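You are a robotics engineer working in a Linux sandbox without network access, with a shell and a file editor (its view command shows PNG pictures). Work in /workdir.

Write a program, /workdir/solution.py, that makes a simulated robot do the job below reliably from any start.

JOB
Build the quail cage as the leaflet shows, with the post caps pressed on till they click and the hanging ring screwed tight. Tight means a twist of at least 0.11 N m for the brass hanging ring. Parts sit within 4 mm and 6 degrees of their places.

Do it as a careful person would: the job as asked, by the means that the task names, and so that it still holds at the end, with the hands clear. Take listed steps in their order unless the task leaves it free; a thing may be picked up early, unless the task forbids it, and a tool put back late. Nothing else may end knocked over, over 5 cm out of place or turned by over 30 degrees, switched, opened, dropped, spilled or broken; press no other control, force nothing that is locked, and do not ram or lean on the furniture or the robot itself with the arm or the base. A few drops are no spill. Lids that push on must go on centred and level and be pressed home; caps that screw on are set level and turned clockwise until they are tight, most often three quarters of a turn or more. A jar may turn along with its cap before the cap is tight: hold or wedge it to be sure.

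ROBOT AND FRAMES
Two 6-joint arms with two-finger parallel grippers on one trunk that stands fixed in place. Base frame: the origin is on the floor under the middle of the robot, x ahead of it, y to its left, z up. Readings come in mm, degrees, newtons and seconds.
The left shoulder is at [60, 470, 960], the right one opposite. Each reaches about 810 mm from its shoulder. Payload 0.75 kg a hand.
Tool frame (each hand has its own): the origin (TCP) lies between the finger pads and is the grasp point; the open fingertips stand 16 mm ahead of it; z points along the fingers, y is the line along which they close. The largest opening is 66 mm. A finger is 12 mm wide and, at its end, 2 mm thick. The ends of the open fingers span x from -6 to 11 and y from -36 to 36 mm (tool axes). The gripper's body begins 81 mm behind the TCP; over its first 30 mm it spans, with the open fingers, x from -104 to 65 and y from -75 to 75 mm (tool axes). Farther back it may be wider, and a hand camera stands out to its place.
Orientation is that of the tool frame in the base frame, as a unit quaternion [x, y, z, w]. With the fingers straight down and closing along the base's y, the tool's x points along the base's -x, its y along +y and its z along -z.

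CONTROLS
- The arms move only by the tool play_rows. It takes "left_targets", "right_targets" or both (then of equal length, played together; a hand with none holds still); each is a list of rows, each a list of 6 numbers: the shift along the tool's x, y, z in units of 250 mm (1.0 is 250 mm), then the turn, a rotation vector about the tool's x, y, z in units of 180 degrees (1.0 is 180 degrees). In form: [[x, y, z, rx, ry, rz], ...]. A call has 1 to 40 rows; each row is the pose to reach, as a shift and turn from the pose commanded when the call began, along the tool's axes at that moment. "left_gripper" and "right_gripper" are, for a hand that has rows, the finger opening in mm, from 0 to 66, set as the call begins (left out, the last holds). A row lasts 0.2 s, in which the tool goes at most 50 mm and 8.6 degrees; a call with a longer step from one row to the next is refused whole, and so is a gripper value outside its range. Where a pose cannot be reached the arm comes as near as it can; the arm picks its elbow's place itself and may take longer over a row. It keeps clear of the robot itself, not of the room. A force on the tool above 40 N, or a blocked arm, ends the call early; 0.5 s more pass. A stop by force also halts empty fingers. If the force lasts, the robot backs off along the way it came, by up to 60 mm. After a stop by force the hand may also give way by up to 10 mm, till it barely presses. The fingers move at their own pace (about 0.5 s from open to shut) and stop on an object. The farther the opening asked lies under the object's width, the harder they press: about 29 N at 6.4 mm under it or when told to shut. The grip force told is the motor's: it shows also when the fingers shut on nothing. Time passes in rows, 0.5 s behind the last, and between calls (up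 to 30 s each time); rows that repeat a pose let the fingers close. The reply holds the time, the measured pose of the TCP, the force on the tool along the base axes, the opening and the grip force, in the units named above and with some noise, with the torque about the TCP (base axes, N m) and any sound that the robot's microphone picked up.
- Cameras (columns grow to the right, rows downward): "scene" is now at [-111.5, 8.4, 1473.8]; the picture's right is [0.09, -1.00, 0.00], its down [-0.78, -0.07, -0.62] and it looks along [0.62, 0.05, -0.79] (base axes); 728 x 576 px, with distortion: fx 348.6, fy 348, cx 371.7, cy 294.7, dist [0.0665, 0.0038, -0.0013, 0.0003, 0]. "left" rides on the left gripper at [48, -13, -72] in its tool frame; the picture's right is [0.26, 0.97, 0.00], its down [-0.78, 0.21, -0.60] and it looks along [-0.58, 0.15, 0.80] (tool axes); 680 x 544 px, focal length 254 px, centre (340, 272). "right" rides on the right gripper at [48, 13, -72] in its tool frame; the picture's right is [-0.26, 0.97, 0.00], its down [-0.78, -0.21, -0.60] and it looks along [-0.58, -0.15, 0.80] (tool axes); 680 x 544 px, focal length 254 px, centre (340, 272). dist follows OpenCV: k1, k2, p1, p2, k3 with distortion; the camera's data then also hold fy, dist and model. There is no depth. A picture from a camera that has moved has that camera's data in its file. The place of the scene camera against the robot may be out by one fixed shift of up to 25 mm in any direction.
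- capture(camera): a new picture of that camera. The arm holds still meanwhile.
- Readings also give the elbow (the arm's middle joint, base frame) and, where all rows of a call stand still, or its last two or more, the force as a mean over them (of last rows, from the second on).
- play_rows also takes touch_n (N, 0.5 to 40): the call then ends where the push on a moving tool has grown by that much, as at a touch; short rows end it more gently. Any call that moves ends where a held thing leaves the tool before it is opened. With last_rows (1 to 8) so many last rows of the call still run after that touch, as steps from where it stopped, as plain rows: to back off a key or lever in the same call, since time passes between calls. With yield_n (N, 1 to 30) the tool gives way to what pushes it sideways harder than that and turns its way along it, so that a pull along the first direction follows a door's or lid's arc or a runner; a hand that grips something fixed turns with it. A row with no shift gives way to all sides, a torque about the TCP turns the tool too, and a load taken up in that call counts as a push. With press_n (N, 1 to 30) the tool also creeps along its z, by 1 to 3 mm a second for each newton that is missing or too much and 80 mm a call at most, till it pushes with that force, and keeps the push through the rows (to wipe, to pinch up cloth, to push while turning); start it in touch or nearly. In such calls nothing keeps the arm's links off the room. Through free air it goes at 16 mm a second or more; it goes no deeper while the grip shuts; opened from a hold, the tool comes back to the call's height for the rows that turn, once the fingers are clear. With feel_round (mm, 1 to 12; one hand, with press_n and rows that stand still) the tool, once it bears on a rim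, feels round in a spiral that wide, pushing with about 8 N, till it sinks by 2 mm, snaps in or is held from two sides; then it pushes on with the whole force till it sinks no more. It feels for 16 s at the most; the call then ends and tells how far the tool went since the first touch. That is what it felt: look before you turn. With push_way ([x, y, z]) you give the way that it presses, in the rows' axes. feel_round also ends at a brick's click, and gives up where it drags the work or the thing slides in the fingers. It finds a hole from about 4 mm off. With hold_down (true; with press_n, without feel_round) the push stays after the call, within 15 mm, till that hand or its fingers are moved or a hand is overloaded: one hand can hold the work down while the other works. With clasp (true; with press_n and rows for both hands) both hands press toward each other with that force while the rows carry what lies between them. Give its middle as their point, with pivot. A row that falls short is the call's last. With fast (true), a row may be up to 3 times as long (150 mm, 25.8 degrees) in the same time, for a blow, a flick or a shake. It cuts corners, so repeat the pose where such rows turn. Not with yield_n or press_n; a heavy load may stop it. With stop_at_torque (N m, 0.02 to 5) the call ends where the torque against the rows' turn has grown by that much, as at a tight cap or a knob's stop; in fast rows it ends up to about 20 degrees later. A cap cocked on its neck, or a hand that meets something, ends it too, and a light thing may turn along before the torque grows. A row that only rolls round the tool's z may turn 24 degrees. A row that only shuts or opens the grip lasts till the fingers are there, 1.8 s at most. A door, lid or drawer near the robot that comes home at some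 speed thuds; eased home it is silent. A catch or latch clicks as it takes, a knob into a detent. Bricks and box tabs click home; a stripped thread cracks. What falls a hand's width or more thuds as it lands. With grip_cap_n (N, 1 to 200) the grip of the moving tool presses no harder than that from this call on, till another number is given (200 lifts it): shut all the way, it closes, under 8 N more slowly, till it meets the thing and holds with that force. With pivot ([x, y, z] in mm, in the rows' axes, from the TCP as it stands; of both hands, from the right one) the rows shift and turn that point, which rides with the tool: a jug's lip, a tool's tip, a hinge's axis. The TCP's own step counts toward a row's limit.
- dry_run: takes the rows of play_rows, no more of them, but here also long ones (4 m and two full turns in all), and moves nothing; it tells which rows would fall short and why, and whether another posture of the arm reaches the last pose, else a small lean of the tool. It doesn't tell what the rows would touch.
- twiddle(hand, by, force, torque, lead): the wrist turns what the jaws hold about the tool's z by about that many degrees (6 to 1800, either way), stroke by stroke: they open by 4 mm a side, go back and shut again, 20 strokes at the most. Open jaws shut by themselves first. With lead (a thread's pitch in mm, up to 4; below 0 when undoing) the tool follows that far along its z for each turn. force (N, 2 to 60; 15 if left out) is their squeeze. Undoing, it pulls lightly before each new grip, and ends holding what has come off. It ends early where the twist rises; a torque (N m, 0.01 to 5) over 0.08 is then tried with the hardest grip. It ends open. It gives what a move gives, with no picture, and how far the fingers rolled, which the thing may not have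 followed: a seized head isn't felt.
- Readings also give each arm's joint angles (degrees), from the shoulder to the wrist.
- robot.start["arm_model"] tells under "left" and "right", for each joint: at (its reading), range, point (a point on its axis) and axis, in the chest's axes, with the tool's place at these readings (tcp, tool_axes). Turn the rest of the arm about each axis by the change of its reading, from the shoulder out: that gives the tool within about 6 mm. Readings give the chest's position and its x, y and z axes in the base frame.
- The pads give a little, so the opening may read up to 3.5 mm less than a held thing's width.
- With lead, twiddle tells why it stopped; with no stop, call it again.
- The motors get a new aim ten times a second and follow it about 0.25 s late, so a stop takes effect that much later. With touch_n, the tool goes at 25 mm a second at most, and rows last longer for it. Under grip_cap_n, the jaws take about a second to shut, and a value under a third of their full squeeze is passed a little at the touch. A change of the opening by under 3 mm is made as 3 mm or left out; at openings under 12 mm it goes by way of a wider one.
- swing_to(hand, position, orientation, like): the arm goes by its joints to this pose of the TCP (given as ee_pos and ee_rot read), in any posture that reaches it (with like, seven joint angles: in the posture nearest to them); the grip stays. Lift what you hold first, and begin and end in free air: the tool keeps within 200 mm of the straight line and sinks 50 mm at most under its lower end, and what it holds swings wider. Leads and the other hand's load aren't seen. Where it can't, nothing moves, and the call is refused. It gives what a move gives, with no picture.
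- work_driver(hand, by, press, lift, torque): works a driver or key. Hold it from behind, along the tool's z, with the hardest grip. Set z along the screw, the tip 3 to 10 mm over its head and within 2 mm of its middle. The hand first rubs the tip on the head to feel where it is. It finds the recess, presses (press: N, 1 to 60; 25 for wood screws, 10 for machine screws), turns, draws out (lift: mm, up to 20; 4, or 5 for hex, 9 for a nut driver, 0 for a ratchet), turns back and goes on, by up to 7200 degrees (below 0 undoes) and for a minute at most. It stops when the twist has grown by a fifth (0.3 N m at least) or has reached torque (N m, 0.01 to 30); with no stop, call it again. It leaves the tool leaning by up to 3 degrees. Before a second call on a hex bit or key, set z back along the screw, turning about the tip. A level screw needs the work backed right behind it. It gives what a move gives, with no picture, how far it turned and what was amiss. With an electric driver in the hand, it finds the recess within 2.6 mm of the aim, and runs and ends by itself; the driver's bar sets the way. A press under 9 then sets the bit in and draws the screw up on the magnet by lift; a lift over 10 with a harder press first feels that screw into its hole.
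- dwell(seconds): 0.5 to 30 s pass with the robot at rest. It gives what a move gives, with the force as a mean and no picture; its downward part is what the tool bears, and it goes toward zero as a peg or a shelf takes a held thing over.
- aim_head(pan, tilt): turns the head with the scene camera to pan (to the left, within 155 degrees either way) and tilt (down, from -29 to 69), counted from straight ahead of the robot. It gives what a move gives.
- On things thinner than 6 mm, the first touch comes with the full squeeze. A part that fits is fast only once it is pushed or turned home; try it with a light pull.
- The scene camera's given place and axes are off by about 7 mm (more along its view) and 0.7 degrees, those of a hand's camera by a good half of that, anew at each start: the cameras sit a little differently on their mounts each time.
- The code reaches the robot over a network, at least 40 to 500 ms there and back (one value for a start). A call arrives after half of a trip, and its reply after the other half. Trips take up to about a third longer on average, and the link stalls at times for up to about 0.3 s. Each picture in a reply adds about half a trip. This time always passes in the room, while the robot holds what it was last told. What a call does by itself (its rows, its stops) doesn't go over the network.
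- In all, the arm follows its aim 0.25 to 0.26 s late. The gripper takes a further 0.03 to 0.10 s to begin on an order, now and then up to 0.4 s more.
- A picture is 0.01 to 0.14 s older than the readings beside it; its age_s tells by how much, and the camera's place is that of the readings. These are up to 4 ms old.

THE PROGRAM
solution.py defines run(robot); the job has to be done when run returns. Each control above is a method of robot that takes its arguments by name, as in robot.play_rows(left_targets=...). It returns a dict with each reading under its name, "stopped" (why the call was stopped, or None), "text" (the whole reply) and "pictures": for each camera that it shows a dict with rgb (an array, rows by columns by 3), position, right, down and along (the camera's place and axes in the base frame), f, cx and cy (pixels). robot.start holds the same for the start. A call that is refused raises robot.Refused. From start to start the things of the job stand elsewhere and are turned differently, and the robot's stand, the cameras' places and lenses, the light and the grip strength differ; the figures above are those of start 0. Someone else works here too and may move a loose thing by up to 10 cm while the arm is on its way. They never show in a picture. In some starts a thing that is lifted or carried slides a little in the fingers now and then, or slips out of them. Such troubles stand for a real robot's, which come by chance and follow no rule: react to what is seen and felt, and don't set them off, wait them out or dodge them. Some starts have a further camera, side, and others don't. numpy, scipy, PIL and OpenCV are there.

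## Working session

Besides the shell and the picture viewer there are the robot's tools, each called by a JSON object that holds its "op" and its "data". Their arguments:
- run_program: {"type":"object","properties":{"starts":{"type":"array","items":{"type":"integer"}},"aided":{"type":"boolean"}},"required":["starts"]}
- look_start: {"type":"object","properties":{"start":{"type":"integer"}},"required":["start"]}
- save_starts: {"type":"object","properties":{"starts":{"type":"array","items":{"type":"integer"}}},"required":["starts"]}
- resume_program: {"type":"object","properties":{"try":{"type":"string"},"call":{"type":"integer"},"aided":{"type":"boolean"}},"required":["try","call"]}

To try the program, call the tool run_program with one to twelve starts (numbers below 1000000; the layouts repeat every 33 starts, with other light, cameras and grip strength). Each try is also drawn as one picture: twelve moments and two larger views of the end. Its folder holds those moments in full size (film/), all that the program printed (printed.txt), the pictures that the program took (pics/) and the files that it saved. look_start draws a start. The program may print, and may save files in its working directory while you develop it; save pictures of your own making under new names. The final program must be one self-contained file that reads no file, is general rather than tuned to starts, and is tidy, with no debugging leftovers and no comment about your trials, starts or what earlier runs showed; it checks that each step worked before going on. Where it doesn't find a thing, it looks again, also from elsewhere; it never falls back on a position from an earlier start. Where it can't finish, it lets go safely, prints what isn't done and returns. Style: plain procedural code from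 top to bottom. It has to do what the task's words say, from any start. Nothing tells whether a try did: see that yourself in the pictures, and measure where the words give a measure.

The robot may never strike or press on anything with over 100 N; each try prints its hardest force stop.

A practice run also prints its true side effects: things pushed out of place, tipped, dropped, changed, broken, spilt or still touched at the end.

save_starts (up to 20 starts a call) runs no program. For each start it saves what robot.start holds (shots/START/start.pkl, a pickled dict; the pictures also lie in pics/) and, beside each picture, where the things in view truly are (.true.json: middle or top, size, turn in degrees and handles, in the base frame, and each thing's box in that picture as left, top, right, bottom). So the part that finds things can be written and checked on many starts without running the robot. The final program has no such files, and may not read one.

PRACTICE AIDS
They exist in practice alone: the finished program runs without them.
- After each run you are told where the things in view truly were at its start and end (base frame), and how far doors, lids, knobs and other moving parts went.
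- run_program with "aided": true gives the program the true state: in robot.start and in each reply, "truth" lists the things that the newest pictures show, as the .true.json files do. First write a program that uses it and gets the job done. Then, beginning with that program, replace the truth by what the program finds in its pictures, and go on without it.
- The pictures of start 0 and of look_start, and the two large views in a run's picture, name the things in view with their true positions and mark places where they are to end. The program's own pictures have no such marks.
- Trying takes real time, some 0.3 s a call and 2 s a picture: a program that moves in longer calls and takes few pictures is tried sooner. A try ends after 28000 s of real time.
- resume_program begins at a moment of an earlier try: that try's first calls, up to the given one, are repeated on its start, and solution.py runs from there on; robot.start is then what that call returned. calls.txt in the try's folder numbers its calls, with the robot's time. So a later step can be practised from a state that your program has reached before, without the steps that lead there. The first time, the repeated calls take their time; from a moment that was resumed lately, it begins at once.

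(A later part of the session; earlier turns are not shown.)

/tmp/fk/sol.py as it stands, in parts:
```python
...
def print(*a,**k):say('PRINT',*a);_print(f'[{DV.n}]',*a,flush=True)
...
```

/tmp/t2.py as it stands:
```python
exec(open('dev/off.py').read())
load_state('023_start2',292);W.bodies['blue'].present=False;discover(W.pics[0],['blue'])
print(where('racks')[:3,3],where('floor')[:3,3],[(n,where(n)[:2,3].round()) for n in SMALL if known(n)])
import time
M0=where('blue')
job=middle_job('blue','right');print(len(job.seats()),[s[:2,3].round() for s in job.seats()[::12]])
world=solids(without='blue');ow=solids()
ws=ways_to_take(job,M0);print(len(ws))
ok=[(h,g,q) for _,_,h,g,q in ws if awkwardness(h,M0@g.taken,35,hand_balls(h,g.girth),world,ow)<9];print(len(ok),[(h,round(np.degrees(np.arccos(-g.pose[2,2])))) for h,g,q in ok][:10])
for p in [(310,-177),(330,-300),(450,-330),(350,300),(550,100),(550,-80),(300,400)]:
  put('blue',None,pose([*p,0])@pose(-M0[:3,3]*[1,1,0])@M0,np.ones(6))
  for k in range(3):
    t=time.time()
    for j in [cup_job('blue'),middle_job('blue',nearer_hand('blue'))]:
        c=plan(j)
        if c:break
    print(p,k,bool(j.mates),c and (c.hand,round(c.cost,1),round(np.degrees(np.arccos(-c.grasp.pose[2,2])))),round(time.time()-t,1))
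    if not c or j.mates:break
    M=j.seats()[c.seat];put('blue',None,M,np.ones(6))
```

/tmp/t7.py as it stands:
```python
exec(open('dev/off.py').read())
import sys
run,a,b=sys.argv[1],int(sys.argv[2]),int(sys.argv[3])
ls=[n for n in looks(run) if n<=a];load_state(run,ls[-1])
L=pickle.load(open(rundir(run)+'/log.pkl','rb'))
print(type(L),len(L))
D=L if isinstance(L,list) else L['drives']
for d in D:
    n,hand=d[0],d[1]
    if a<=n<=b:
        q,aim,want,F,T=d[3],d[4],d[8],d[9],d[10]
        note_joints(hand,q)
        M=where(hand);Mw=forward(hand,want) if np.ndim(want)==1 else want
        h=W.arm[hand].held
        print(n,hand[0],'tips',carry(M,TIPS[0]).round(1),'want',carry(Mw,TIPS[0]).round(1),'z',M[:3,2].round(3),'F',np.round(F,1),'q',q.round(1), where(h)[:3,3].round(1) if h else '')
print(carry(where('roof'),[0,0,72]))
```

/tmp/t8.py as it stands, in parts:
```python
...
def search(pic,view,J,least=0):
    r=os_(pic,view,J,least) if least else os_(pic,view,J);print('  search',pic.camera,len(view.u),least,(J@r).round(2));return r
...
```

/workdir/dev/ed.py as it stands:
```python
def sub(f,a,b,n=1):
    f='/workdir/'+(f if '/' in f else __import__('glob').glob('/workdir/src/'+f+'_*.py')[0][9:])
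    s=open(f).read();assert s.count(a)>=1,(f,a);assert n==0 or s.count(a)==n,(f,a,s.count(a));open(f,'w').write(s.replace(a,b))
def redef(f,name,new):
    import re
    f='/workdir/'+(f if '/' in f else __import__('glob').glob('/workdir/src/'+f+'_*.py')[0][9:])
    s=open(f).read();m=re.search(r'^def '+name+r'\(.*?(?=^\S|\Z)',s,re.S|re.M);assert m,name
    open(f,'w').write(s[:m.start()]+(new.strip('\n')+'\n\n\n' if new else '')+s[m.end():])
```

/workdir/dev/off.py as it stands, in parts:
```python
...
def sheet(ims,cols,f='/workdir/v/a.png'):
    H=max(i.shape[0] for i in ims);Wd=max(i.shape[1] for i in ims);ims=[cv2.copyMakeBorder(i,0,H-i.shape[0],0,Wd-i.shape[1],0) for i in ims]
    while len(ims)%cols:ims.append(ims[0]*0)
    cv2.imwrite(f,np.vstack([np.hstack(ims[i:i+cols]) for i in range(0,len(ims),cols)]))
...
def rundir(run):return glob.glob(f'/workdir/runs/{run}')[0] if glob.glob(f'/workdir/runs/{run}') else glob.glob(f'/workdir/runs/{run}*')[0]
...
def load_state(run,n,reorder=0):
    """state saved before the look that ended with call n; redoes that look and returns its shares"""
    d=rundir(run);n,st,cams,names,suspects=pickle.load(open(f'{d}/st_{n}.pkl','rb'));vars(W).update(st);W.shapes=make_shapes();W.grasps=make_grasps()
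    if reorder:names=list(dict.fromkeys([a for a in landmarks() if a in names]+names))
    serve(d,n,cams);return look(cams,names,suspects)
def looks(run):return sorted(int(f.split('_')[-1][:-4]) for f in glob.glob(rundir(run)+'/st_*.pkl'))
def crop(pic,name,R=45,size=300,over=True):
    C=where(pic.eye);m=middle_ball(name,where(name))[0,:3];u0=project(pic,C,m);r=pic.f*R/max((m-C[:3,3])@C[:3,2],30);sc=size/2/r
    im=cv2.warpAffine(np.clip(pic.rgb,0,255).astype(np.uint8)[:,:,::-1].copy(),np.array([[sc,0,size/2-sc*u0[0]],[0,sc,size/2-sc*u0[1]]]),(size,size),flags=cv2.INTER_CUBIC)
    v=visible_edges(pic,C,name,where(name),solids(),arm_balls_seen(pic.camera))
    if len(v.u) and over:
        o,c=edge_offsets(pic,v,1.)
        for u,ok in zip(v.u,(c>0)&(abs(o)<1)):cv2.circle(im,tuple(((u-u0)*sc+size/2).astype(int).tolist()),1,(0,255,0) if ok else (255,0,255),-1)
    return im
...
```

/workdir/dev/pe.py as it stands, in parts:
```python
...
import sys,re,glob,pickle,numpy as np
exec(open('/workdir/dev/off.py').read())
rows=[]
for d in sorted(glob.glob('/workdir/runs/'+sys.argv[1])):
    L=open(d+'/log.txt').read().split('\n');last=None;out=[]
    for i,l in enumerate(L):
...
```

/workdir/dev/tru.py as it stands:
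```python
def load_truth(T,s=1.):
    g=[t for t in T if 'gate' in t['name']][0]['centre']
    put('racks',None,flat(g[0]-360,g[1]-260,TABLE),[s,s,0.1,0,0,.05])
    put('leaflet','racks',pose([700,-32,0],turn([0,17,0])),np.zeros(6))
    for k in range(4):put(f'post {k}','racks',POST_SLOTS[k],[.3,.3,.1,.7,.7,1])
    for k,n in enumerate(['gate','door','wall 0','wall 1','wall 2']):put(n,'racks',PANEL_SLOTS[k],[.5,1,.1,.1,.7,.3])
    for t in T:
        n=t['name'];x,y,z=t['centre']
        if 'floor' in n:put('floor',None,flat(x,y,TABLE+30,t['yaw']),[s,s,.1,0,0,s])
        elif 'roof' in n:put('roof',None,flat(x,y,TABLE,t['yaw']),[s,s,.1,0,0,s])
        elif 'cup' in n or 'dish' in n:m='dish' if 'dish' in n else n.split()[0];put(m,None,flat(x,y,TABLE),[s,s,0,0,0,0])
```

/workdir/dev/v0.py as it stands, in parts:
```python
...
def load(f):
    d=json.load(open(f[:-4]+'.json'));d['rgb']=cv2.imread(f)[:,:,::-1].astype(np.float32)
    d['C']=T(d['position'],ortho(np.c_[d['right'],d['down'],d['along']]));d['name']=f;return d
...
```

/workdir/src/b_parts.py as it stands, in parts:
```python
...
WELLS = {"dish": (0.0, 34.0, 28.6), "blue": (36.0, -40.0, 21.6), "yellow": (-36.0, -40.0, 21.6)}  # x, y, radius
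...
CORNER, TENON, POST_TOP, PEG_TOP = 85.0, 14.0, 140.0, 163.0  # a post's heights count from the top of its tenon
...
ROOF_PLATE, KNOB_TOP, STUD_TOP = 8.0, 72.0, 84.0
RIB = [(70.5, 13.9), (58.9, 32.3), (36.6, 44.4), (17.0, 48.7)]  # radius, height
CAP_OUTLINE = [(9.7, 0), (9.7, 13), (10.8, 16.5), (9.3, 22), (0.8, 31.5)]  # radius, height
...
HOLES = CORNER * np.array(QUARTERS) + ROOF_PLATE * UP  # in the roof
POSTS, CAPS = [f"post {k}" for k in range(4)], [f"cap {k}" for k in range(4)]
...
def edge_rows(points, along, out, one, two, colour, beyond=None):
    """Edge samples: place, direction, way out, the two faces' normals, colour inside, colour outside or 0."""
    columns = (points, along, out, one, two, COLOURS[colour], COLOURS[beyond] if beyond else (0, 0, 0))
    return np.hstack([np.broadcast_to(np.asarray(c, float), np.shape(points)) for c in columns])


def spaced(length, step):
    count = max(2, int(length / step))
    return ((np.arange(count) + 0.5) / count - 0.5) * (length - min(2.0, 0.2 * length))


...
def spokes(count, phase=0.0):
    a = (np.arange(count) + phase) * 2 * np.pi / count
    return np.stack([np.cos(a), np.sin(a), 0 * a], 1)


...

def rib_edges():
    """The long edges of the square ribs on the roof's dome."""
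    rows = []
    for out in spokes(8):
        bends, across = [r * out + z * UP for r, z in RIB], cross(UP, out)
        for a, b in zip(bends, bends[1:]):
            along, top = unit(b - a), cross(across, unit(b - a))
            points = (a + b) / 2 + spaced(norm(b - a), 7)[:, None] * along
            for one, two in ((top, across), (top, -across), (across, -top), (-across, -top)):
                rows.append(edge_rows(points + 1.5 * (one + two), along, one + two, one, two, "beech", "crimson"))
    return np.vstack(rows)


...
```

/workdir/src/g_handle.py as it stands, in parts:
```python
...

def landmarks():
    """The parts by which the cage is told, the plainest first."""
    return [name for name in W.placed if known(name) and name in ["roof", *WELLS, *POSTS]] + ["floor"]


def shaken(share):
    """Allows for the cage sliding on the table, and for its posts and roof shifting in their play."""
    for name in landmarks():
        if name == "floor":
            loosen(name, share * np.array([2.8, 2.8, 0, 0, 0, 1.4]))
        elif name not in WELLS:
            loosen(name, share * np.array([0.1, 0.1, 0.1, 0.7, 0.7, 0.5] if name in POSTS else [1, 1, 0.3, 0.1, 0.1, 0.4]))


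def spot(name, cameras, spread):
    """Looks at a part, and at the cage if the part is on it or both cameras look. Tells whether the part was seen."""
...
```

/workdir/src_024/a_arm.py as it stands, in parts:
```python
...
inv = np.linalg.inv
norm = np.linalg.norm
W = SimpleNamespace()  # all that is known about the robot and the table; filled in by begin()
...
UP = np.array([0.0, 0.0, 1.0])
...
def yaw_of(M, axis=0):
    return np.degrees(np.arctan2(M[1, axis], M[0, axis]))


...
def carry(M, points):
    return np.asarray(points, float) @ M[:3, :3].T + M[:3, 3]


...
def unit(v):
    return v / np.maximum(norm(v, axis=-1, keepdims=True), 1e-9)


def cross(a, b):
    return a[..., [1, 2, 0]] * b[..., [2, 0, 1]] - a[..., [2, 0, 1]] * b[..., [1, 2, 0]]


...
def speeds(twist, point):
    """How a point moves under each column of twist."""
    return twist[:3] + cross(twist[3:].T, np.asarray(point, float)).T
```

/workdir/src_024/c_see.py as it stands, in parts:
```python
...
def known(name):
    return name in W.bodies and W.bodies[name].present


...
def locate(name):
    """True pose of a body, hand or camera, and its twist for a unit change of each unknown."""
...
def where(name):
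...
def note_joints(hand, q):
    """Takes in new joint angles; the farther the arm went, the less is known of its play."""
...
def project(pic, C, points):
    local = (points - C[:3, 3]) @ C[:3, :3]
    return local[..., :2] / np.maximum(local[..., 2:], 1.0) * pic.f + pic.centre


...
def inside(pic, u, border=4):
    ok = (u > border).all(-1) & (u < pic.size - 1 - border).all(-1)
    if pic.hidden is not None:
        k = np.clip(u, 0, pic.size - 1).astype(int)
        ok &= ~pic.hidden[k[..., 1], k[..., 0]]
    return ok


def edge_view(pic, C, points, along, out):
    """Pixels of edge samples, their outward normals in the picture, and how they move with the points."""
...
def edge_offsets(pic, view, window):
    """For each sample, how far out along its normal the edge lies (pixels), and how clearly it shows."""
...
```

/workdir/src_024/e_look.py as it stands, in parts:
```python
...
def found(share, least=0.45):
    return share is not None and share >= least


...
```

View /workdir/v/a.png

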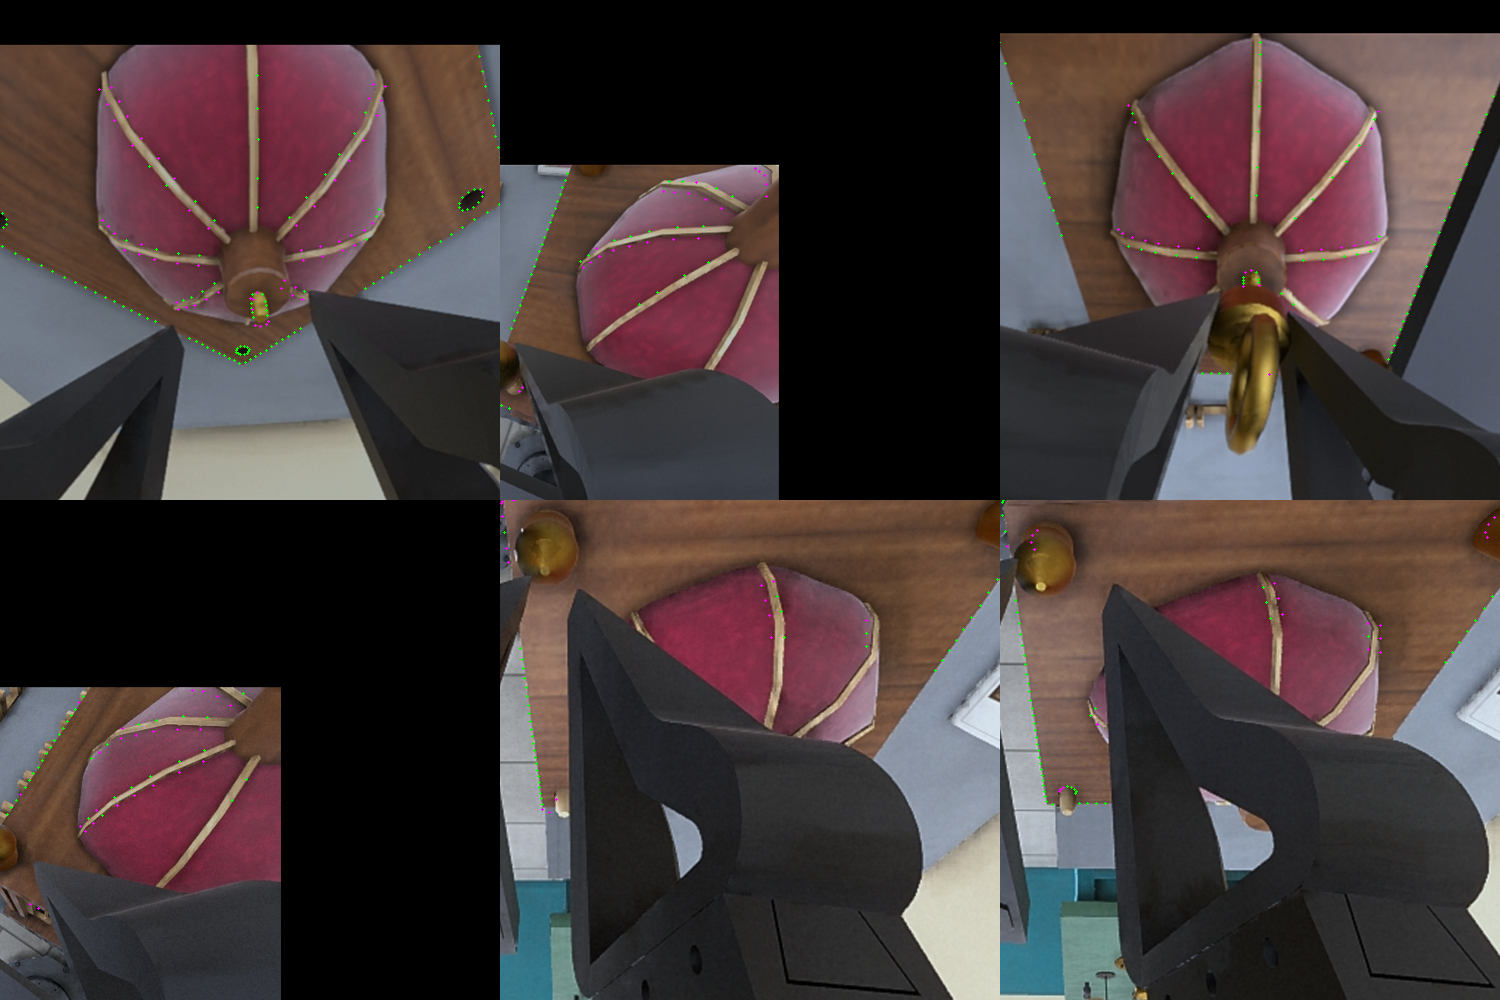

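```bash
cd /workdir && cat > /tmp/t13.py <<'E'
exec(open('dev/off.py').read())
import re
from scipy.optimize import least_squares
def ribs(p):
    rows=[];R=p[:8].reshape(4,2);w,lo=p[8:10]
    for out in spokes(8):
        bends, across = [r * out + z * UP for r, z in R], cross(UP, out)
        for (a, b),n in zip(zip(bends, bends[1:]),(3,4,3)):
            along, top = unit(b - a), cross(across, unit(b - a))
            points = a+(b-a)*((np.arange(n)+.5)/n)[:,None]
            for one, two,off in ((top, across,w*across), (top, -across,-w*across), (across, -top,w*across-lo*top), (-across, -top,-w*across-lo*top)):
                rows.append(edge_rows(points + off, along, one + two, one, two, "beech", "crimson"))
    return np.vstack(rows)
if not os.path.exists('/tmp/roofviews2.pkl'):
    V=[];rib_edges=lambda:np.zeros((0,21))
    for run in ('024_start69','024_start70','024_start76','024_start84','024_start83','024_start68'):
        c=[(int(re.search(r'roof=(\d+)',l)[1]),int(l[1:].split()[0])) for l in open(rundir(run)+'/log.txt') if 'look' in l and 'roof=' in l]
        c=[n for s,n in c if s>=80 and n>100 and n in looks(run)]
        for n in c[::max(1,len(c)//6)]:
            load_state(run,n)
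            for pic in W.pics:
                if found(W.shares[pic.camera].get('roof'),.75):V.append((SimpleNamespace(**{k:v for k,v in vars(pic).items() if k!='slopes'}),inv(where('roof'))@where(pic.eye)))
    pickle.dump(V,open('/tmp/roofviews2.pkl','wb'))
V=pickle.load(open('/tmp/roofviews2.pkl','rb'));print(len(V))
p=np.array([71.7,14.7,60,33.3,37.1,45.8,17.3,50.1,1.5,2.])
for win in (3,2,1.5,1.5):
    E=ribs(p);D=[]
    for pic,C in V:
        s=C[:3,3]-E[:,:3];k=((s*E[:,9:12]).sum(1)*(s*E[:,12:15]).sum(1)<0)&((unit(s)*E[:,9:12]).sum(1)>.25)&inside(pic,project(pic,C,E[:,:3]))&(-s@C[:3,2]>25)
        if k.sum()<8:continue
        v=edge_view(pic,C,E[k,:3],E[k,3:6],E[k,6:9]);step=E[k,18:]-E[k,15:18];sh=unit(E[k,18:]+E[k,15:18]);w=step-.7*(step*sh).sum(1)[:,None]*sh;v.weights=unit(w);v.contrast=(unit(w)*step).sum(1)
        o,c=edge_offsets(pic,v,win);D.append((pic,C,np.nonzero(k)[0],v.u+o[:,None]*v.normal,v.normal,c,o))
    def res(q):
        E=ribs(q);return np.r_[np.concatenate([((project(pic,C,E[k,:3])-u)*n).sum(1)*c for pic,C,k,u,n,c,o in D]),(q-p)*.5]
    print('share',np.mean(np.concatenate([(d[5]>0)&(abs(d[6])<1) for d in D])).round(2),'clear',np.mean(np.concatenate([d[5]>0 for d in D])).round(2))
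    p=least_squares(res,p,loss='cauchy',f_scale=.7).x;print(p)
E
time python3 /tmp/t13.py
```

```text
40
share 0.54 clear 0.94
[70.82 14.37 58.7  33.23 37.15 44.91 17.25 49.08  1.52  0.29]
share 0.73 clear 0.95
[70.83 14.38 58.3  33.48 36.98 44.92 17.24 49.04  1.53  0.14]
share 0.74 clear 0.95
[70.84 14.38 58.21 33.52 36.98 44.92 17.23 49.01  1.54  0.12]
share 0.74 clear 0.95
[70.84 14.38 58.18 33.54 36.96 44.93 17.23 49.01  1.54  0.12]
real	0m57.840s
user	0m52.017s
sys	0m0.991s
```

```bash
cd /workdir && python3 - <<'E'
exec(open('dev/ed.py').read())
sub('b','RIB = [(70.5, 13.9), (58.9, 32.3), (36.6, 44.4), (17.0, 48.7)]','RIB = [(70.8, 14.4), (58.2, 33.5), (37.0, 44.9), (17.2, 49.0)]')
redef('b','rib_edges','''def rib_edges():
    """The edges of the ribs on the roof's dome."""
    rows = []
    for out in spokes(8):
        bends, across = [r * out + z * UP for r, z in RIB], cross(UP, out)
        for a, b in zip(bends, bends[1:]):
            along, top = unit(b - a), cross(across, unit(b - a))
            points = (a + b) / 2 + spaced(norm(b - a), 6)[:, None] * along
            rows += [edge_rows(points + 1.55 * side, along, side, top, -top, "beech", "crimson")
                     for side in (across, -across)]
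    return np.vstack(rows)
''')
redef('g','landmarks','''def landmarks():
    """The parts by which the cage is told, the plainest first."""
    return [name for name in ["roof", *WELLS, *POSTS] if name in W.placed and known(name)] + ["floor"]


def tie_pegs():
    """Notes that the pegs stand in the holes of the roof."""
    for post in POSTS:
        (M, by_post), (roof, by_roof) = locate(post), locate("roof")
        peg = carry(M, (POST_TOP + ROOF_PLATE) * UP)
        J = speeds(by_post - by_roof, peg)[:2]
        gain = W.P @ J.T @ inv(J @ W.P @ J.T + 0.5 * np.eye(2))
        W.x += gain @ min(carry(roof, HOLES) - peg, key=norm)[:2]
        W.P -= gain @ J @ W.P
''')
sub('g','''[1, 1, 0.3, 0.1, 0.1, 0.4]))
''','''[1, 1, 0.3, 0.1, 0.1, 0.4]))
    if "roof" in W.placed:
        tie_pegs()
''')
E
cat > /tmp/t12.py <<'E'
exec(open('dev/off.py').read())
import sys
ol=look
def look(c,n,s=()):
    tie_pegs();return ol(c,list(dict.fromkeys([a for a in landmarks() if a in n]+n)),s)
ims=[]
for run,n in (('024_start92',759),('024_start92',762),('024_start92',773),('024_start92',778),('024_start92',788),('024_start92',792)):
    r=load_state(run,n);print(n,{c:{k:int(100*v) for k,v in s.items() if v is not None} for c,s in W.shares.items()},carry(where('roof'),[85,85,8]).round(1),carry(where('post 1'),[0,0,148]).round(1),yaw_of(where('floor')).round(1),where('cap 0')[:3,3].round(1))
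    ims.append(crop(W.pics[-1],'roof',130,500))
sheet(ims,3)
E
python3 /tmp/t12.py; grep -n "est-true" runs/024_start92/log.txt | sed -n '/\[77[0-9]/p' | cut -c1-300
```

```text
759 {'left': {'roof': 76, 'post 0': 58, 'post 1': 76, 'post 3': 50, 'floor': 65, 'cap 0': 60}, 'right': {'racks': 66, 'roof': 63, 'cap 0': 48}} [254.8   4.6 911.7] [248.5 174.6 911.1] 2.1 [247.6 176.3 945.7]
762 {'left': {'roof': 77, 'post 0': 58, 'post 1': 71, 'post 3': 52, 'floor': 69, 'cap 0': 72}, 'right': {'racks': 68, 'roof': 67, 'cap 0': 53}} [254.7   4.3 911.8] [248.1 174.3 911.1] 2.1 [247.8 174.9 932.7]
773 {'left': {'roof': 76, 'post 0': 55, 'post 1': 65, 'post 3': 52, 'floor': 75, 'cap 0': 67}, 'right': {'racks': 85, 'roof': 61, 'post 1': 37, 'floor': 86, 'cap 0': 40}} [255.5   4.8 911.8] [248.9 174.4 911.2] 2.1 [249.3 174.2 913.1]
778 {'right': {'racks': 98}, 'left': {'racks': 72, 'roof': 83, 'post 0': 48, 'post 1': 65, 'floor': 79}} [255.9   5.6 911.5] [249.2 175.5 911.2] 2.3 [249.5 175.3 913.5]
788 {'right': {'racks': 96}, 'left': {'racks': 77, 'roof': 85, 'post 0': 75, 'post 1': 50, 'post 3': 81, 'floor': 84, 'cap 0': 38}} [256.    4.1 911.1] [249.5 174.  910.8] 2.2 [249.4 173.6 914.8]
792 {'right': {'racks': 80, 'roof': 67, 'post 1': 90, 'floor': 24, 'cap 0': 52}, 'left': {'racks': 90, 'roof': 65, 'post 0': 96, 'post 1': 73, 'post 3': 75, 'floor': 34, 'cap 0': 6}} [256.1   5.1 911.9] [256.4 175.2 909.9] 1.1 [256.4 175.  907.2]
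550:[773 1194s]       est-true dish[-2.   1.  -1.1]t0/0.2 blue[-1.4  0.9 -0.7]t0/0.5 yellow[-1.7  1.1 -0.8]t0/0.9 post 0[-1.3  2.  -1.9]t0/0.9 post 1[-0.5  1.7 -1.3]t0/0.4 post 2[-1.1  0.6 -1. ]t0/0.6 post 3[-1.7  2.5 -0.7]t0/0.6 roof[-1.1  1.6  0.2]t0/0.3 floor[-1.5  0.6 -0.3]t0/0.1
556:[778 1207s]       est-true dish[ 1.6  3.6 -1. ]t0/0.1 blue[-1.   1.8 -0.7]t0/0.4 yellow[-1.4  5.3 -1. ]t0/0.9 post 0[ 5.9 -0.8 -1.5]t0/0.7 post 1[ 5.3  8.1 -1.4]t0/0.3 post 2[-3.  -0.9 -0.9]t0/0.6 post 3[-3.6  8.8 -1.1]t0/0.5 roof[0.3 2.5 0.3]t0/0.9 floor[ 0.7  3.2 -0.3]t0/0.1
```

View /workdir/v/a.png

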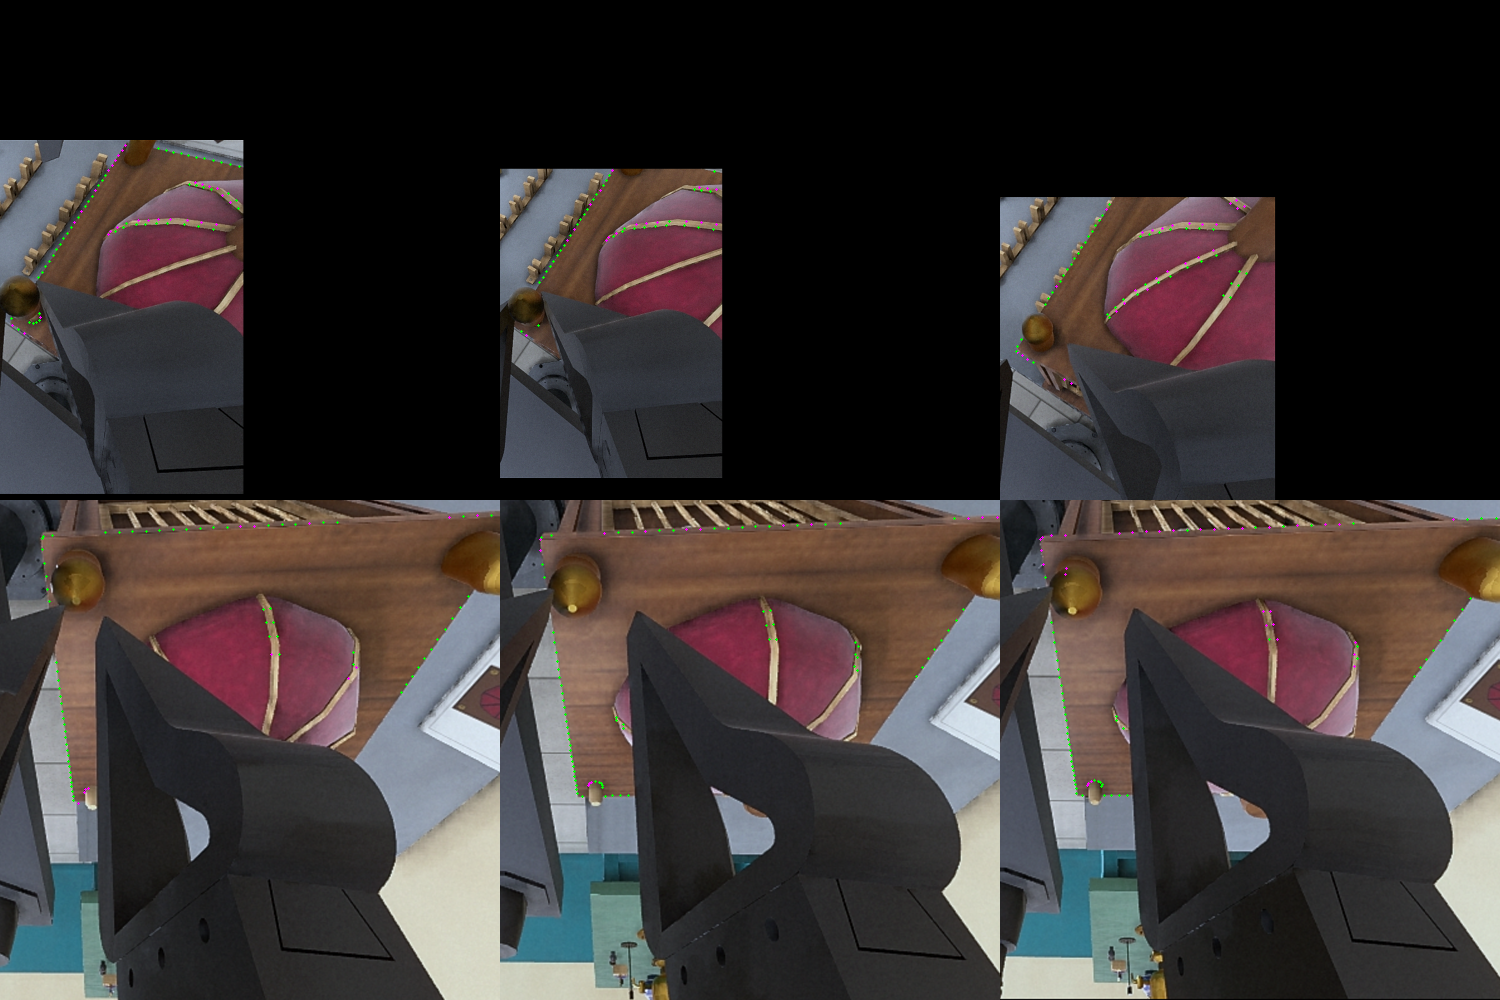

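```bash
cd /workdir && cat > /tmp/t14.py <<'E'
exec(open('dev/off.py').read())
ims=[]
def cropat(pic,p,R=30,size=330):
    C=where(pic.eye);u0=project(pic,C,p);r=pic.f*R/max((p-C[:3,3])@C[:3,2],30);sc=size/2/r
    return cv2.warpAffine(np.clip(pic.rgb*1.3,0,255).astype(np.uint8)[:,:,::-1].copy(),np.array([[sc,0,size/2-sc*u0[0]],[0,sc,size/2-sc*u0[1]]]),(size,size),flags=cv2.INTER_CUBIC)
load_state('024_start92',876);print({n:where(n)[:3,3].round() for n in CAPS+['ring']})
ims.append(cropat(W.pics[0],np.array([366,299,743.]),90));ims.append(cropat(W.pics[0],np.array([366,299,743.]),30))
for n in looks('024_start85'):
    if 862<n<880:
        load_state('024_start85',n);print(n,where('ring')[:3,3],where('ring')[:3,2],where('left')[:3,3],where('left')[:3,2],where('racks')[:3,3])
        ims.append(crop(W.pics[-1],'ring',45,330))
sheet(ims,4)
E
python3 /tmp/t14.py; python3 dev/lg.py 024_start85 862 880 p m| cut -c1-260; python3 /tmp/t7.py 024_start85 868 877 | cut -c1-200
```

```text
{'cap 0': array([257., 173., 914.]), 'cap 1': array([ 357., -303.,  743.]), 'cap 2': array([428.,   8., 915.]), 'cap 3': array([424., 178., 915.]), 'ring': array([573., 552., 748.])}
865 [277.95 340.35 747.69] [ 0.92  0.27 -0.27] [302.31 353.84 797.7 ] [-0.25 -0.09 -0.96] [  5.67  43.97 732.92]
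867 [277.81 341.23 747.68] [ 0.93  0.26 -0.27] [295.32 346.43 776.07] [-0.26 -0.07 -0.96] [  5.67  43.97 732.92]
874 [277.15 340.65 780.9 ] [ 0.93  0.27 -0.25] [288.54 343.93 789.14] [-0.27 -0.08 -0.96] [  5.67  43.97 732.92]
862 anchor right [-0.02 0.3 -0.08 -0.07 0.22 0.]
862 CK place_ring
862 plan ring None
862 plan ring None
862 plan ring ('left', 1.34, 'tilt', 90, 'w', 23.6, array([0., 0., 7.]), 'drop', 0)
865 try slid ring [-1.6 -3.9 -0.2 -0. 0.2 -1.7]
865 try slid ring [-0.8 -0.5 0.6 0.1 -0.2 0.]
865 l ring=72 ring:[-1.7 -4.4 -0.4 -0.2 0.3 -2.2]
867 try slid ring [-1.2 0.9 0.8 0.2 -0.3 -1.5]
867 l ring=67
872 fingers 0 22.9 27.9
874 l ring=76 ring:[-1.6 -0.4 -1.5 -2. -2. 1.2]
875 STOPPED play_rows stopped in row 4 (left hand): the held thing left the tool; the commanded pose is now the measured one
875 SOUND ['heard: thud, thud, thud']
875 PRINT Trying again: the left arm was stopped: stopped in row 4 (left hand): the held thing left the tool; the commanded pose is now the measured one
876 SOUND ['heard: thud, thud']
876 fingers 14.0 13.9 0.0
877 anchor left [-0.01 0.09 -0.01 -0. 0. 0.]
878 fingers 39.1 39.1 0.0
880 l f=65 p0=65
880 discover left scans cap64 cap69 rin69 rin68
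<class 'list'> 536
868 l tips [287.6 343.9 759.5] want [291.4 338.4 758.4] z [-0.26 -0.08 -0.96] F [0.9 0.1 4.6] q [ 19.8  18.6 131.8  19.1  42.7  21.9] 
869 l tips [285.1 342.2 744. ] want [287.3 337.7 742.7] z [-0.25 -0.08 -0.96] F [2.6 0.3 4.7] q [ 20.4  21.1 132.6  20.2  38.8  21.2] 
870 l tips [285.5 342.1 744.4] want [287.3 337.7 742.7] z [-0.26 -0.08 -0.96] F [-7.4  2.3  2.8] q [ 20.4  21.2 132.3  20.1  39.3  21.6] 
871 l tips [284.3 342.6 743.8] want [287.3 337.7 742.7] z [-0.26 -0.08 -0.96] F [ 2.  -0.9  2.5] q [ 20.4  21.3 132.4  20.   39.4  21.6] 
873 l tips [283.7 342.4 778.6] want [285.6 335.7 778.1] z [-0.26 -0.07 -0.96] F [-0.5  0.2 -7.4] q [ 20.6  14.7 132.2  18.1  46.1  24.2] 
[341.36  88.02 975.1 ]
```

View /workdir/v/a.png

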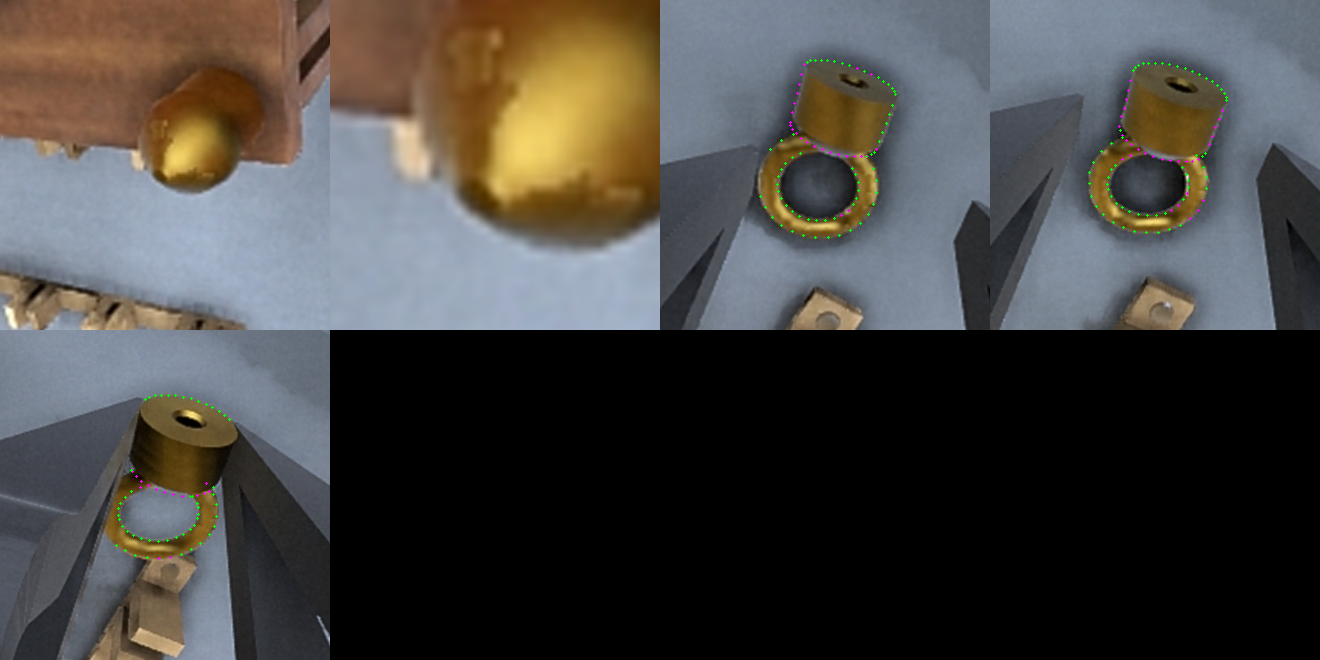

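```bash
cd /workdir && sed -n '874,878p' runs/024_start85/calls.txt | cut -c1-400; python3 - <<'E'
exec(open('dev/off.py').read())
load_state('024_start85',874)
L=pickle.load(open(rundir('024_start85')+'/log.pkl','rb'))
for d in L:
    if 873<=d[0]<=880:
        note_joints(d[1],d[2][0]);a=where(d[1]);note_joints(d[1],d[3]);print(d[0],d[1],a[:3,3],'->',where(d[1])[:3,3],where(d[1])[:3,2])
E
grep -l "left the tool" runs/02*/log.txt | wc -l; grep -h "STOPPED.*left the tool\|has slipped" runs/0[12]*/log.txt | cut -c1-120 | wc -l; for d in runs/02[0-4]_start*; do grep -B400 "STOPPED.*left the tool\|has slipped out" $d/log.txt | grep "CK\|left the tool;.*one$\|has slipped out" | grep -B1 "left the tool\|slipped" | grep CK | cut -c1-50 | sed "s|^|$d |"; done
```

```text
874 1413.7 s capture
875 1416.0 s play_rows
876 1417.2 s play_rows
877 1418.1 s swing_to
878 1419.8 s play_rows
873 left [287.87 344.71 754.56] -> [289.04 343.99 789.3 ] [-0.26 -0.07 -0.96]
879 left [306.77 344.18 839.24] -> [424.57 355.36 933.69] [-0.32 -0.03 -0.95]
11
39
runs/022_start0 [185 321s] CK place yellow wall 557 cpu 32
runs/022_start24 [643 877s] CK place_cap  wall 1660 cpu 73
runs/022_start7 [529 841s] CK place gate wall 1523 cpu 64
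runs/022_start9 [154 265s] CK place blue wall 476 cpu 33
runs/023_start13 [797 1292s] CK place_cap  wall 2676 cpu 137
runs/023_start2 [254 446s] CK place_cup blue wall 927 cpu 97
runs/023_start26 [626 956s] CK place_cap  wall 2090 cpu 121
runs/023_start26 [678 1036s] CK place_cap  wall 2251 cpu 128
runs/023_start6 [165 301s] CK place_cup blue wall 581 cpu 52
runs/024_start73 [650 1032s] CK place gate wall 1854 cpu 85
runs/024_start83 [191 310s] CK place_cup yellow wall 490 cpu 40
runs/024_start84 [739 1471s] CK place_cap  wall 2845 cpu 111
runs/024_start85 [21 48s] CK clear_away dish None wall 72 cpu 8
runs/024_start85 [862 1394s] CK place_ring  wall 2741 cpu 133
```

```bash
cd /workdir && cat build.sh; cat dev/t2.py | cut -c1-220
```

```text
#!/bin/bash
# build.sh            -> final file;  [STOP=..] [QUIET=0] build.sh main.py [checkpoint] -> development build
cd /workdir
if [ -z "$1" ]; then cat src/*.py | sed -e :a -e '/^\n*$/{$d;N;ba' -e '}' > solution.py
else (cat src/*.py dev/dog.py dev/tru.py dev/hook.py; echo "DOG=${DOG:-4500};RESUME='${2:+/workdir/$2}'"; sed "s/@STOP@/$STOP/;s/@QUIET@/${QUIET:-0}/" $1) > solution.py; fi
python3 -m py_compile solution.py
def dev_build(STOP):
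    if 'floor' not in W.placed:
        make_room();attempt(draw_floor);W.placed.append('floor')
    if STOP=='floor':return
    if STOP!='ring':
        for name in WELLS:
            if name not in W.placed:attempt(place_cup,name)
    for _ in range(4-len(W.post_at)):attempt(place_post)
    if STOP!='ring':
        for side in list(SIDES)[sum(name in W.placed for name in PANELS):3]:attempt(place_wall,side)
        for job in (panel_job("gate",SIDES["front"]),panel_job("door",SIDES["front"],PANEL_HEIGHT["gate"])):
            if job.name not in W.placed:attempt(place,job)
    if 'roof' not in W.placed:attempt(place_roof)
    W.clicks=0
    if STOP!='ring':
        for _ in range(4-len(W.capped)):attempt(place_cap)
    attempt(place_ring)
def dev_run(robot):
    STOP=os.environ.get('STOP','@STOP@');DV.quiet=@QUIET@
    if not RESUME:
        begin(robot);attempt(survey)
        for h in HANDS:say(h,W.x[W.arm[h].offset],W.x[W.bodies[h+' base'].block],W.x[W.bodies[h+' eye'].block])
        say('racks',where('racks')[:2,3],'floor',where('floor')[:2,3],round(yaw_of(where('floor'))),'site',W.site[:2,3],round(yaw_of(W.site)))
    if STOP=='survey':return
    try:dev_build(STOP)
    except Trouble as t:print('STOPPED AS',t);say(traceback.format_exc())
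    for hand in sorted(HANDS, key=lambda side: not W.arm[side].held):withdraw(hand)
```

```bash
cd /workdir && python3 dev/lg.py 024_start73 650 700 p | grep -v "anchor" | cut -c1-200; echo; python3 dev/lg.py 024_start76 575 610 p | grep -v "anchor" | cut -c1-200; echo; python3 dev/lg.py 024_start73 785 812 p | grep -v "anchor\|try slid" | cut -c1-200
```

```text
650 rl dish=100 blue=76 yellow=100 p0=81 p1=61 p2=85 p3=66 f=81 w2=84 p 1:[0.6 -0.3 0. 0.9 2.1 -0.1] | F[-0.3 -1. ] post 1[ 2.9 -1.4 -0.2]t0/2.2 wall 2[ 1.2 -1. -0.4]t0/0.2
650 sits wall 2 True [0.9 1.]
650 CK place gate
650 plan gate ('left', 3.31, 'tilt', 10, 'w', 6, array([-16., 0., 40.]), 'drop', 56)
653 l gate=84 | gate[-0.6 0.5 -0.1]t0/1.4
655 l gate=86 | gate[-0.8 0.4 -0.1]t0/1.4
659 fingers 0 1.9 30.9
659 discover left gate[410. 351. 739.] scans
659 PRINT Trying again: the fingers missed the gate
661 plan gate ('left', 3.27, 'tilt', 0, 'w', 6, array([0., 0., 40.]), 'drop', 64)
664 l gate=80 | gate[ 0.4 0.4 -0.3]t0/3.8
666 l gate=43 | gate[ 0.3 0.4 -0.3]t0/3.8
669 fingers 0 2.9 30.6
671 try slid gate [0.1 0.1 -0.1 0.8 0.7 3.8]
671 l gate=55 gate:[-0.3 1.4 0.4 0.7 0.6 3.9] | gate[-1. 0.8 4.5]t25/2.4
672 STOPPED play_rows stopped in row 5 (left hand): the force on the tool passed its limit at 41 N (the readings are from after the stop); the commanded pose is now the measured one
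672 PRINT Trying again: the left arm was stopped: stopped in row 5 (left hand): the force on the tool passed its limit at 41 N (the readings are from after the stop); the commanded pose is now the mea
673 GRIP ANEW gate
674 try slid gate [0.3 0.2 -0.4 2.4 -0.1 -0.8]
674 l gate=50 gate:[-0.4 1.5 -0.5 2.3 -0.2 -0.8] | gate[-2.1 17.4 25.4]t47/2.6
676 try slid gate [-0. -0. 0. -0. -0. -0.]
676 l gate=36 gate:[-1.2 1.1 1.6 -0.1 -0.2 0.] | gate[-12.6 21.5 14.4]t22/0.4
681 lowered to 0.7
685 fingers 0 1.7 30.9
686 PRINT Trying again: the gate has slipped out
687 MOVED red feeding gate [477.0, 500.0, 791.0] -60.0 [479.0, 501.0, 756.0] -61.0
689 l door=57 cap1=96
689 discover left gate[472. 508. 733.] scans
689 plan gate ('left', 2.94, 'tilt', 10, 'w', 6, array([-16., 0., 40.]), 'drop', 56)
691 try slid gate [-3.2 3.1 -0. -0. 0. 0.1]
691 l gate=75 | gate[-8.6 7. -0. ]t0/0.0
693 try slid gate [3.1 -5.9 -0. 0. -0.1 0.]
693 l gate=65 | gate[-8.8 7.3 -0. ]t0/0.0
697 fingers 0 2.6 31.0
699 l gate=100 | gate[-8.4 7.4 -0.5]t1/1.1

577 rl dish=100 blue=80 yellow=94 p0=76 p1=78 p2=74 p3=93 f=50 w2=91 | F[2. 6.2] wall 2[0.2 0. 1.5]t0/0.4
577 sits wall 2 True [0.5 1.4]
577 CK place gate
577 plan gate ('left', 3.44, 'tilt', 10, 'w', 6, array([16., 0., 40.]), 'drop', 56)
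582 l gate=89 | gate[-0.2 4.3 -0.1]t0/1.0
584 l gate=70 | gate[-0. 4.4 -0.1]t0/1.1
587 fingers 0 1.5 33.3
587 discover left scans gat48
587 PRINT Trying again: the fingers missed the gate
592 l f=63 roof=43 p1=100 door=66 ring=73 cap0=100
592 discover left gate[408. 405. 739.] scans
592 plan gate ('left', 3.84, 'tilt', 0, 'w', 6, array([0., 0., 40.]), 'drop', 64)
594 l gate=43 | gate[-0.4 5.2 -0.3]t0/3.5
596 l gate=41 | gate[-0.4 5.2 -0.3]t0/3.5
599 fingers 0 2.7 33.1
601 try slid gate [1.1 -0.2 1.5 1.2 2.4 -1.3]
601 l gate=52 gate:[2.9 -1.1 2. 1.2 2.1 -1.6] | gate[1.5 3.9 3.1]t19/5.9
605 try slid gate [0. 0. -0. -0. 0. 0.]
605 rl dish=98 blue=87 yellow=92 p0=57 p2=92 p3=83 f=49 gate=75 p 0:[1.6 0. -0. 0. 0. -0.3] gate:[9.7 0.7 -1.1 -0. -16.2 1.] | F[3. 6.7] gate[ 0.5 -2.2 0.8]t17/16.3
605 PRINT Trying again: the left arm does not reach far enough
605 GRIP ANEW gate
606 l gate=79 | gate[3.4 5.2 1.5]t17/16.2
610 l gate=75 gate:[0.5 -1.7 -1.6 -0.1 -0.4 0.4] | gate[1.3 7.8 0.7]t2/0.6

785 rl dish=100 yellow=96 p0=76 p1=53 p2=76 p3=60 f=42 door=85 | F[ 0.5 -2.3] door[-0.5 1.5 1. ]t0/0.1
785 sits door True [1. 1.]
785 CK place_roof
787 l dish=99 blue=73 yellow=99 p0=72 p1=88 p2=62 p3=59 f=46 yellow:[-1.6 -0.1 -0. 0. -0. -0.3] p 2:[-2. -0.4 -0. -0.6 -0.1 -0.5] p 3:[-1.7 0.7 -0. 0.1 1.1 -1.1] | F[-1. -2.1]
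790 r dish=88 blue=68 yellow=89 p0=59 p1=60 p2=79 p3=60 f=66 | F[-0.5 -2.6]
790 pegs_fit True 1[0.1 -1.] 3[1.1 0.9] 2[0.7 1.2] 0[-0.1 -0.4]
790 plan roof ('right', 1.64, 'tilt', 40, 'w', 25, array([0., 0., 61.]), 'drop', 0)
794 r roof=68 | roof[ 1.3 -4.1 0.4]t0/0.1
796 r roof=53 | roof[ 1. -4.3 0.4]t0/0.1
802 PRINT Trying again: the right hand does not get at the roof
808 l dish=97 blue=71 yellow=100 p0=77 p1=78 p2=71 p3=82 f=47 p 0:[-0.1 1.6 -0. -0.1 0.1 1.3] p 2:[1.3 1.6 -0. 0.1 -0.4 0.1] | F[ 0.1 -1.7]
810 r dish=92 blue=61 yellow=87 p0=61 p1=73 p2=74 p3=51 f=55 | F[ 0.5 -2.6]
810 pegs_fit True 1[-0.2 -0.4] 3[-0. 1.2] 2[0.8 0.4] 0[1. 0.3]
810 plan roof ('right', 1.9, 'tilt', 50, 'w', 25, array([0., 0., 61.]), 'drop', 0)
```

```bash
cd /workdir && grep -h "fingers 0 " runs/02[2-4]*/log.txt | awk '{for(i=1;i<=NF;i++) if($i=="fingers") print $(i+2)}' | awk '$1<6.5' | sort -n | uniq -c | awk '{printf "%s:%s ",$2,$1}'; echo; for d in runs/024_start*; do python3 dev/lg.py $(basename $d) 0 9999 p | awk '/CK place gate/{f=1} /CK place door/{f=0} f' | grep "plan\|fingers 0\|lowered\|sits" | cut -d' ' -f2- | sed "s/array//;s/'w', 6,//;s/[(),']//g" | tr '\n' '|' | cut -c1-260; echo; done
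```

```text
0.0:6 1.5:1 1.7:1 1.8:1 1.9:1 2.3:6 2.4:31 2.5:31 2.6:24 2.7:5 2.8:3 2.9:7 3.0:1 3.1:2 3.2:6 3.3:1 3.4:7 3.5:9 3.6:6 3.7:1 3.8:4 3.9:1 4.0:2 4.1:3 4.2:2 4.6:1 4.7:5 4.8:16 4.9:8 5.0:10 5.8:1 6.0:1 6.2:1 
plan gate left 2.92 tilt 0  [0. 0. 40.] drop 64|fingers 0 2.6 31.1|lowered to 128.0|lowered to 127.4|lowered to 127.9|lowered to 128.9|lowered to 129.4|lowered to 129.4|lowered to 129.2|lowered to 126.5|lowered to 128.8|lowered to 128.8|lowered to 128.8|lowere

plan gate left 3.08 tilt 0  [0. 0. 40.] drop 64|fingers 0 2.4 28.2|lowered to 128.9|lowered to 64.4|sits gate True [0.4 1.2]|

plan gate left 2.88 tilt 0  [0. 0. 40.] drop 64|fingers 0 2.6 32.8|lowered to 128.9|lowered to 63.6|plan gate None|sits gate True [2.1 4.9]|

plan gate left 3.1 tilt 0  [0. 0. 40.] drop 64|fingers 0 2.5 27.9|lowered to 128.8|lowered to 63.6|sits gate True [0.9 0.7]|

plan gate left 3.31 tilt 10  [-16. 0. 40.] drop 56|fingers 0 1.9 30.9|plan gate left 3.27 tilt 0  [0. 0. 40.] drop 64|fingers 0 2.9 30.6|lowered to 0.7|fingers 0 1.7 30.9|plan gate left 2.94 tilt 10  [-16. 0. 40.] drop 56|fingers 0 2.6 31.0|lowered to 129.0|lo

plan gate left 3.44 tilt 10  [16. 0. 40.] drop 56|fingers 0 1.5 33.3|plan gate left 3.84 tilt 0  [0. 0. 40.] drop 64|fingers 0 2.7 33.1|lowered to 0.9|fingers 0 2.5 33.1|lowered to 128.5|lowered to 61.2|sits gate True [0.5 0.5]|

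plan gate left 2.87 tilt 0  [0. 0. 40.] drop 64|fingers 0 2.5 32.9|lowered to 128.8|lowered to 63.6|sits gate True [1.8 0.3]|

plan gate left 2.97 tilt 0  [0. 0. 40.] drop 64|fingers 0 2.5 30.0|lowered to 128.9|lowered to 63.0|sits gate True [1.4 1.2]|

plan gate left 2.99 tilt 0  [0. 0. 40.] drop 64|fingers 0 2.5 32.7|lowered to 129.5|lowered to 63.1|sits gate True [1. 3.5]|

plan gate left 3.31 tilt 0  [0. 0. 40.] drop 64|fingers 0 2.5 28.2|lowered to 128.0|lowered to 63.4|sits gate True [1.6 2.6]|


plan gate left 3.17 tilt 0  [0. 0. 40.] drop 64|fingers 0 2.4 26.1|lowered to 129.6|lowered to 64.7|sits gate True [1.3 1.5]|
```

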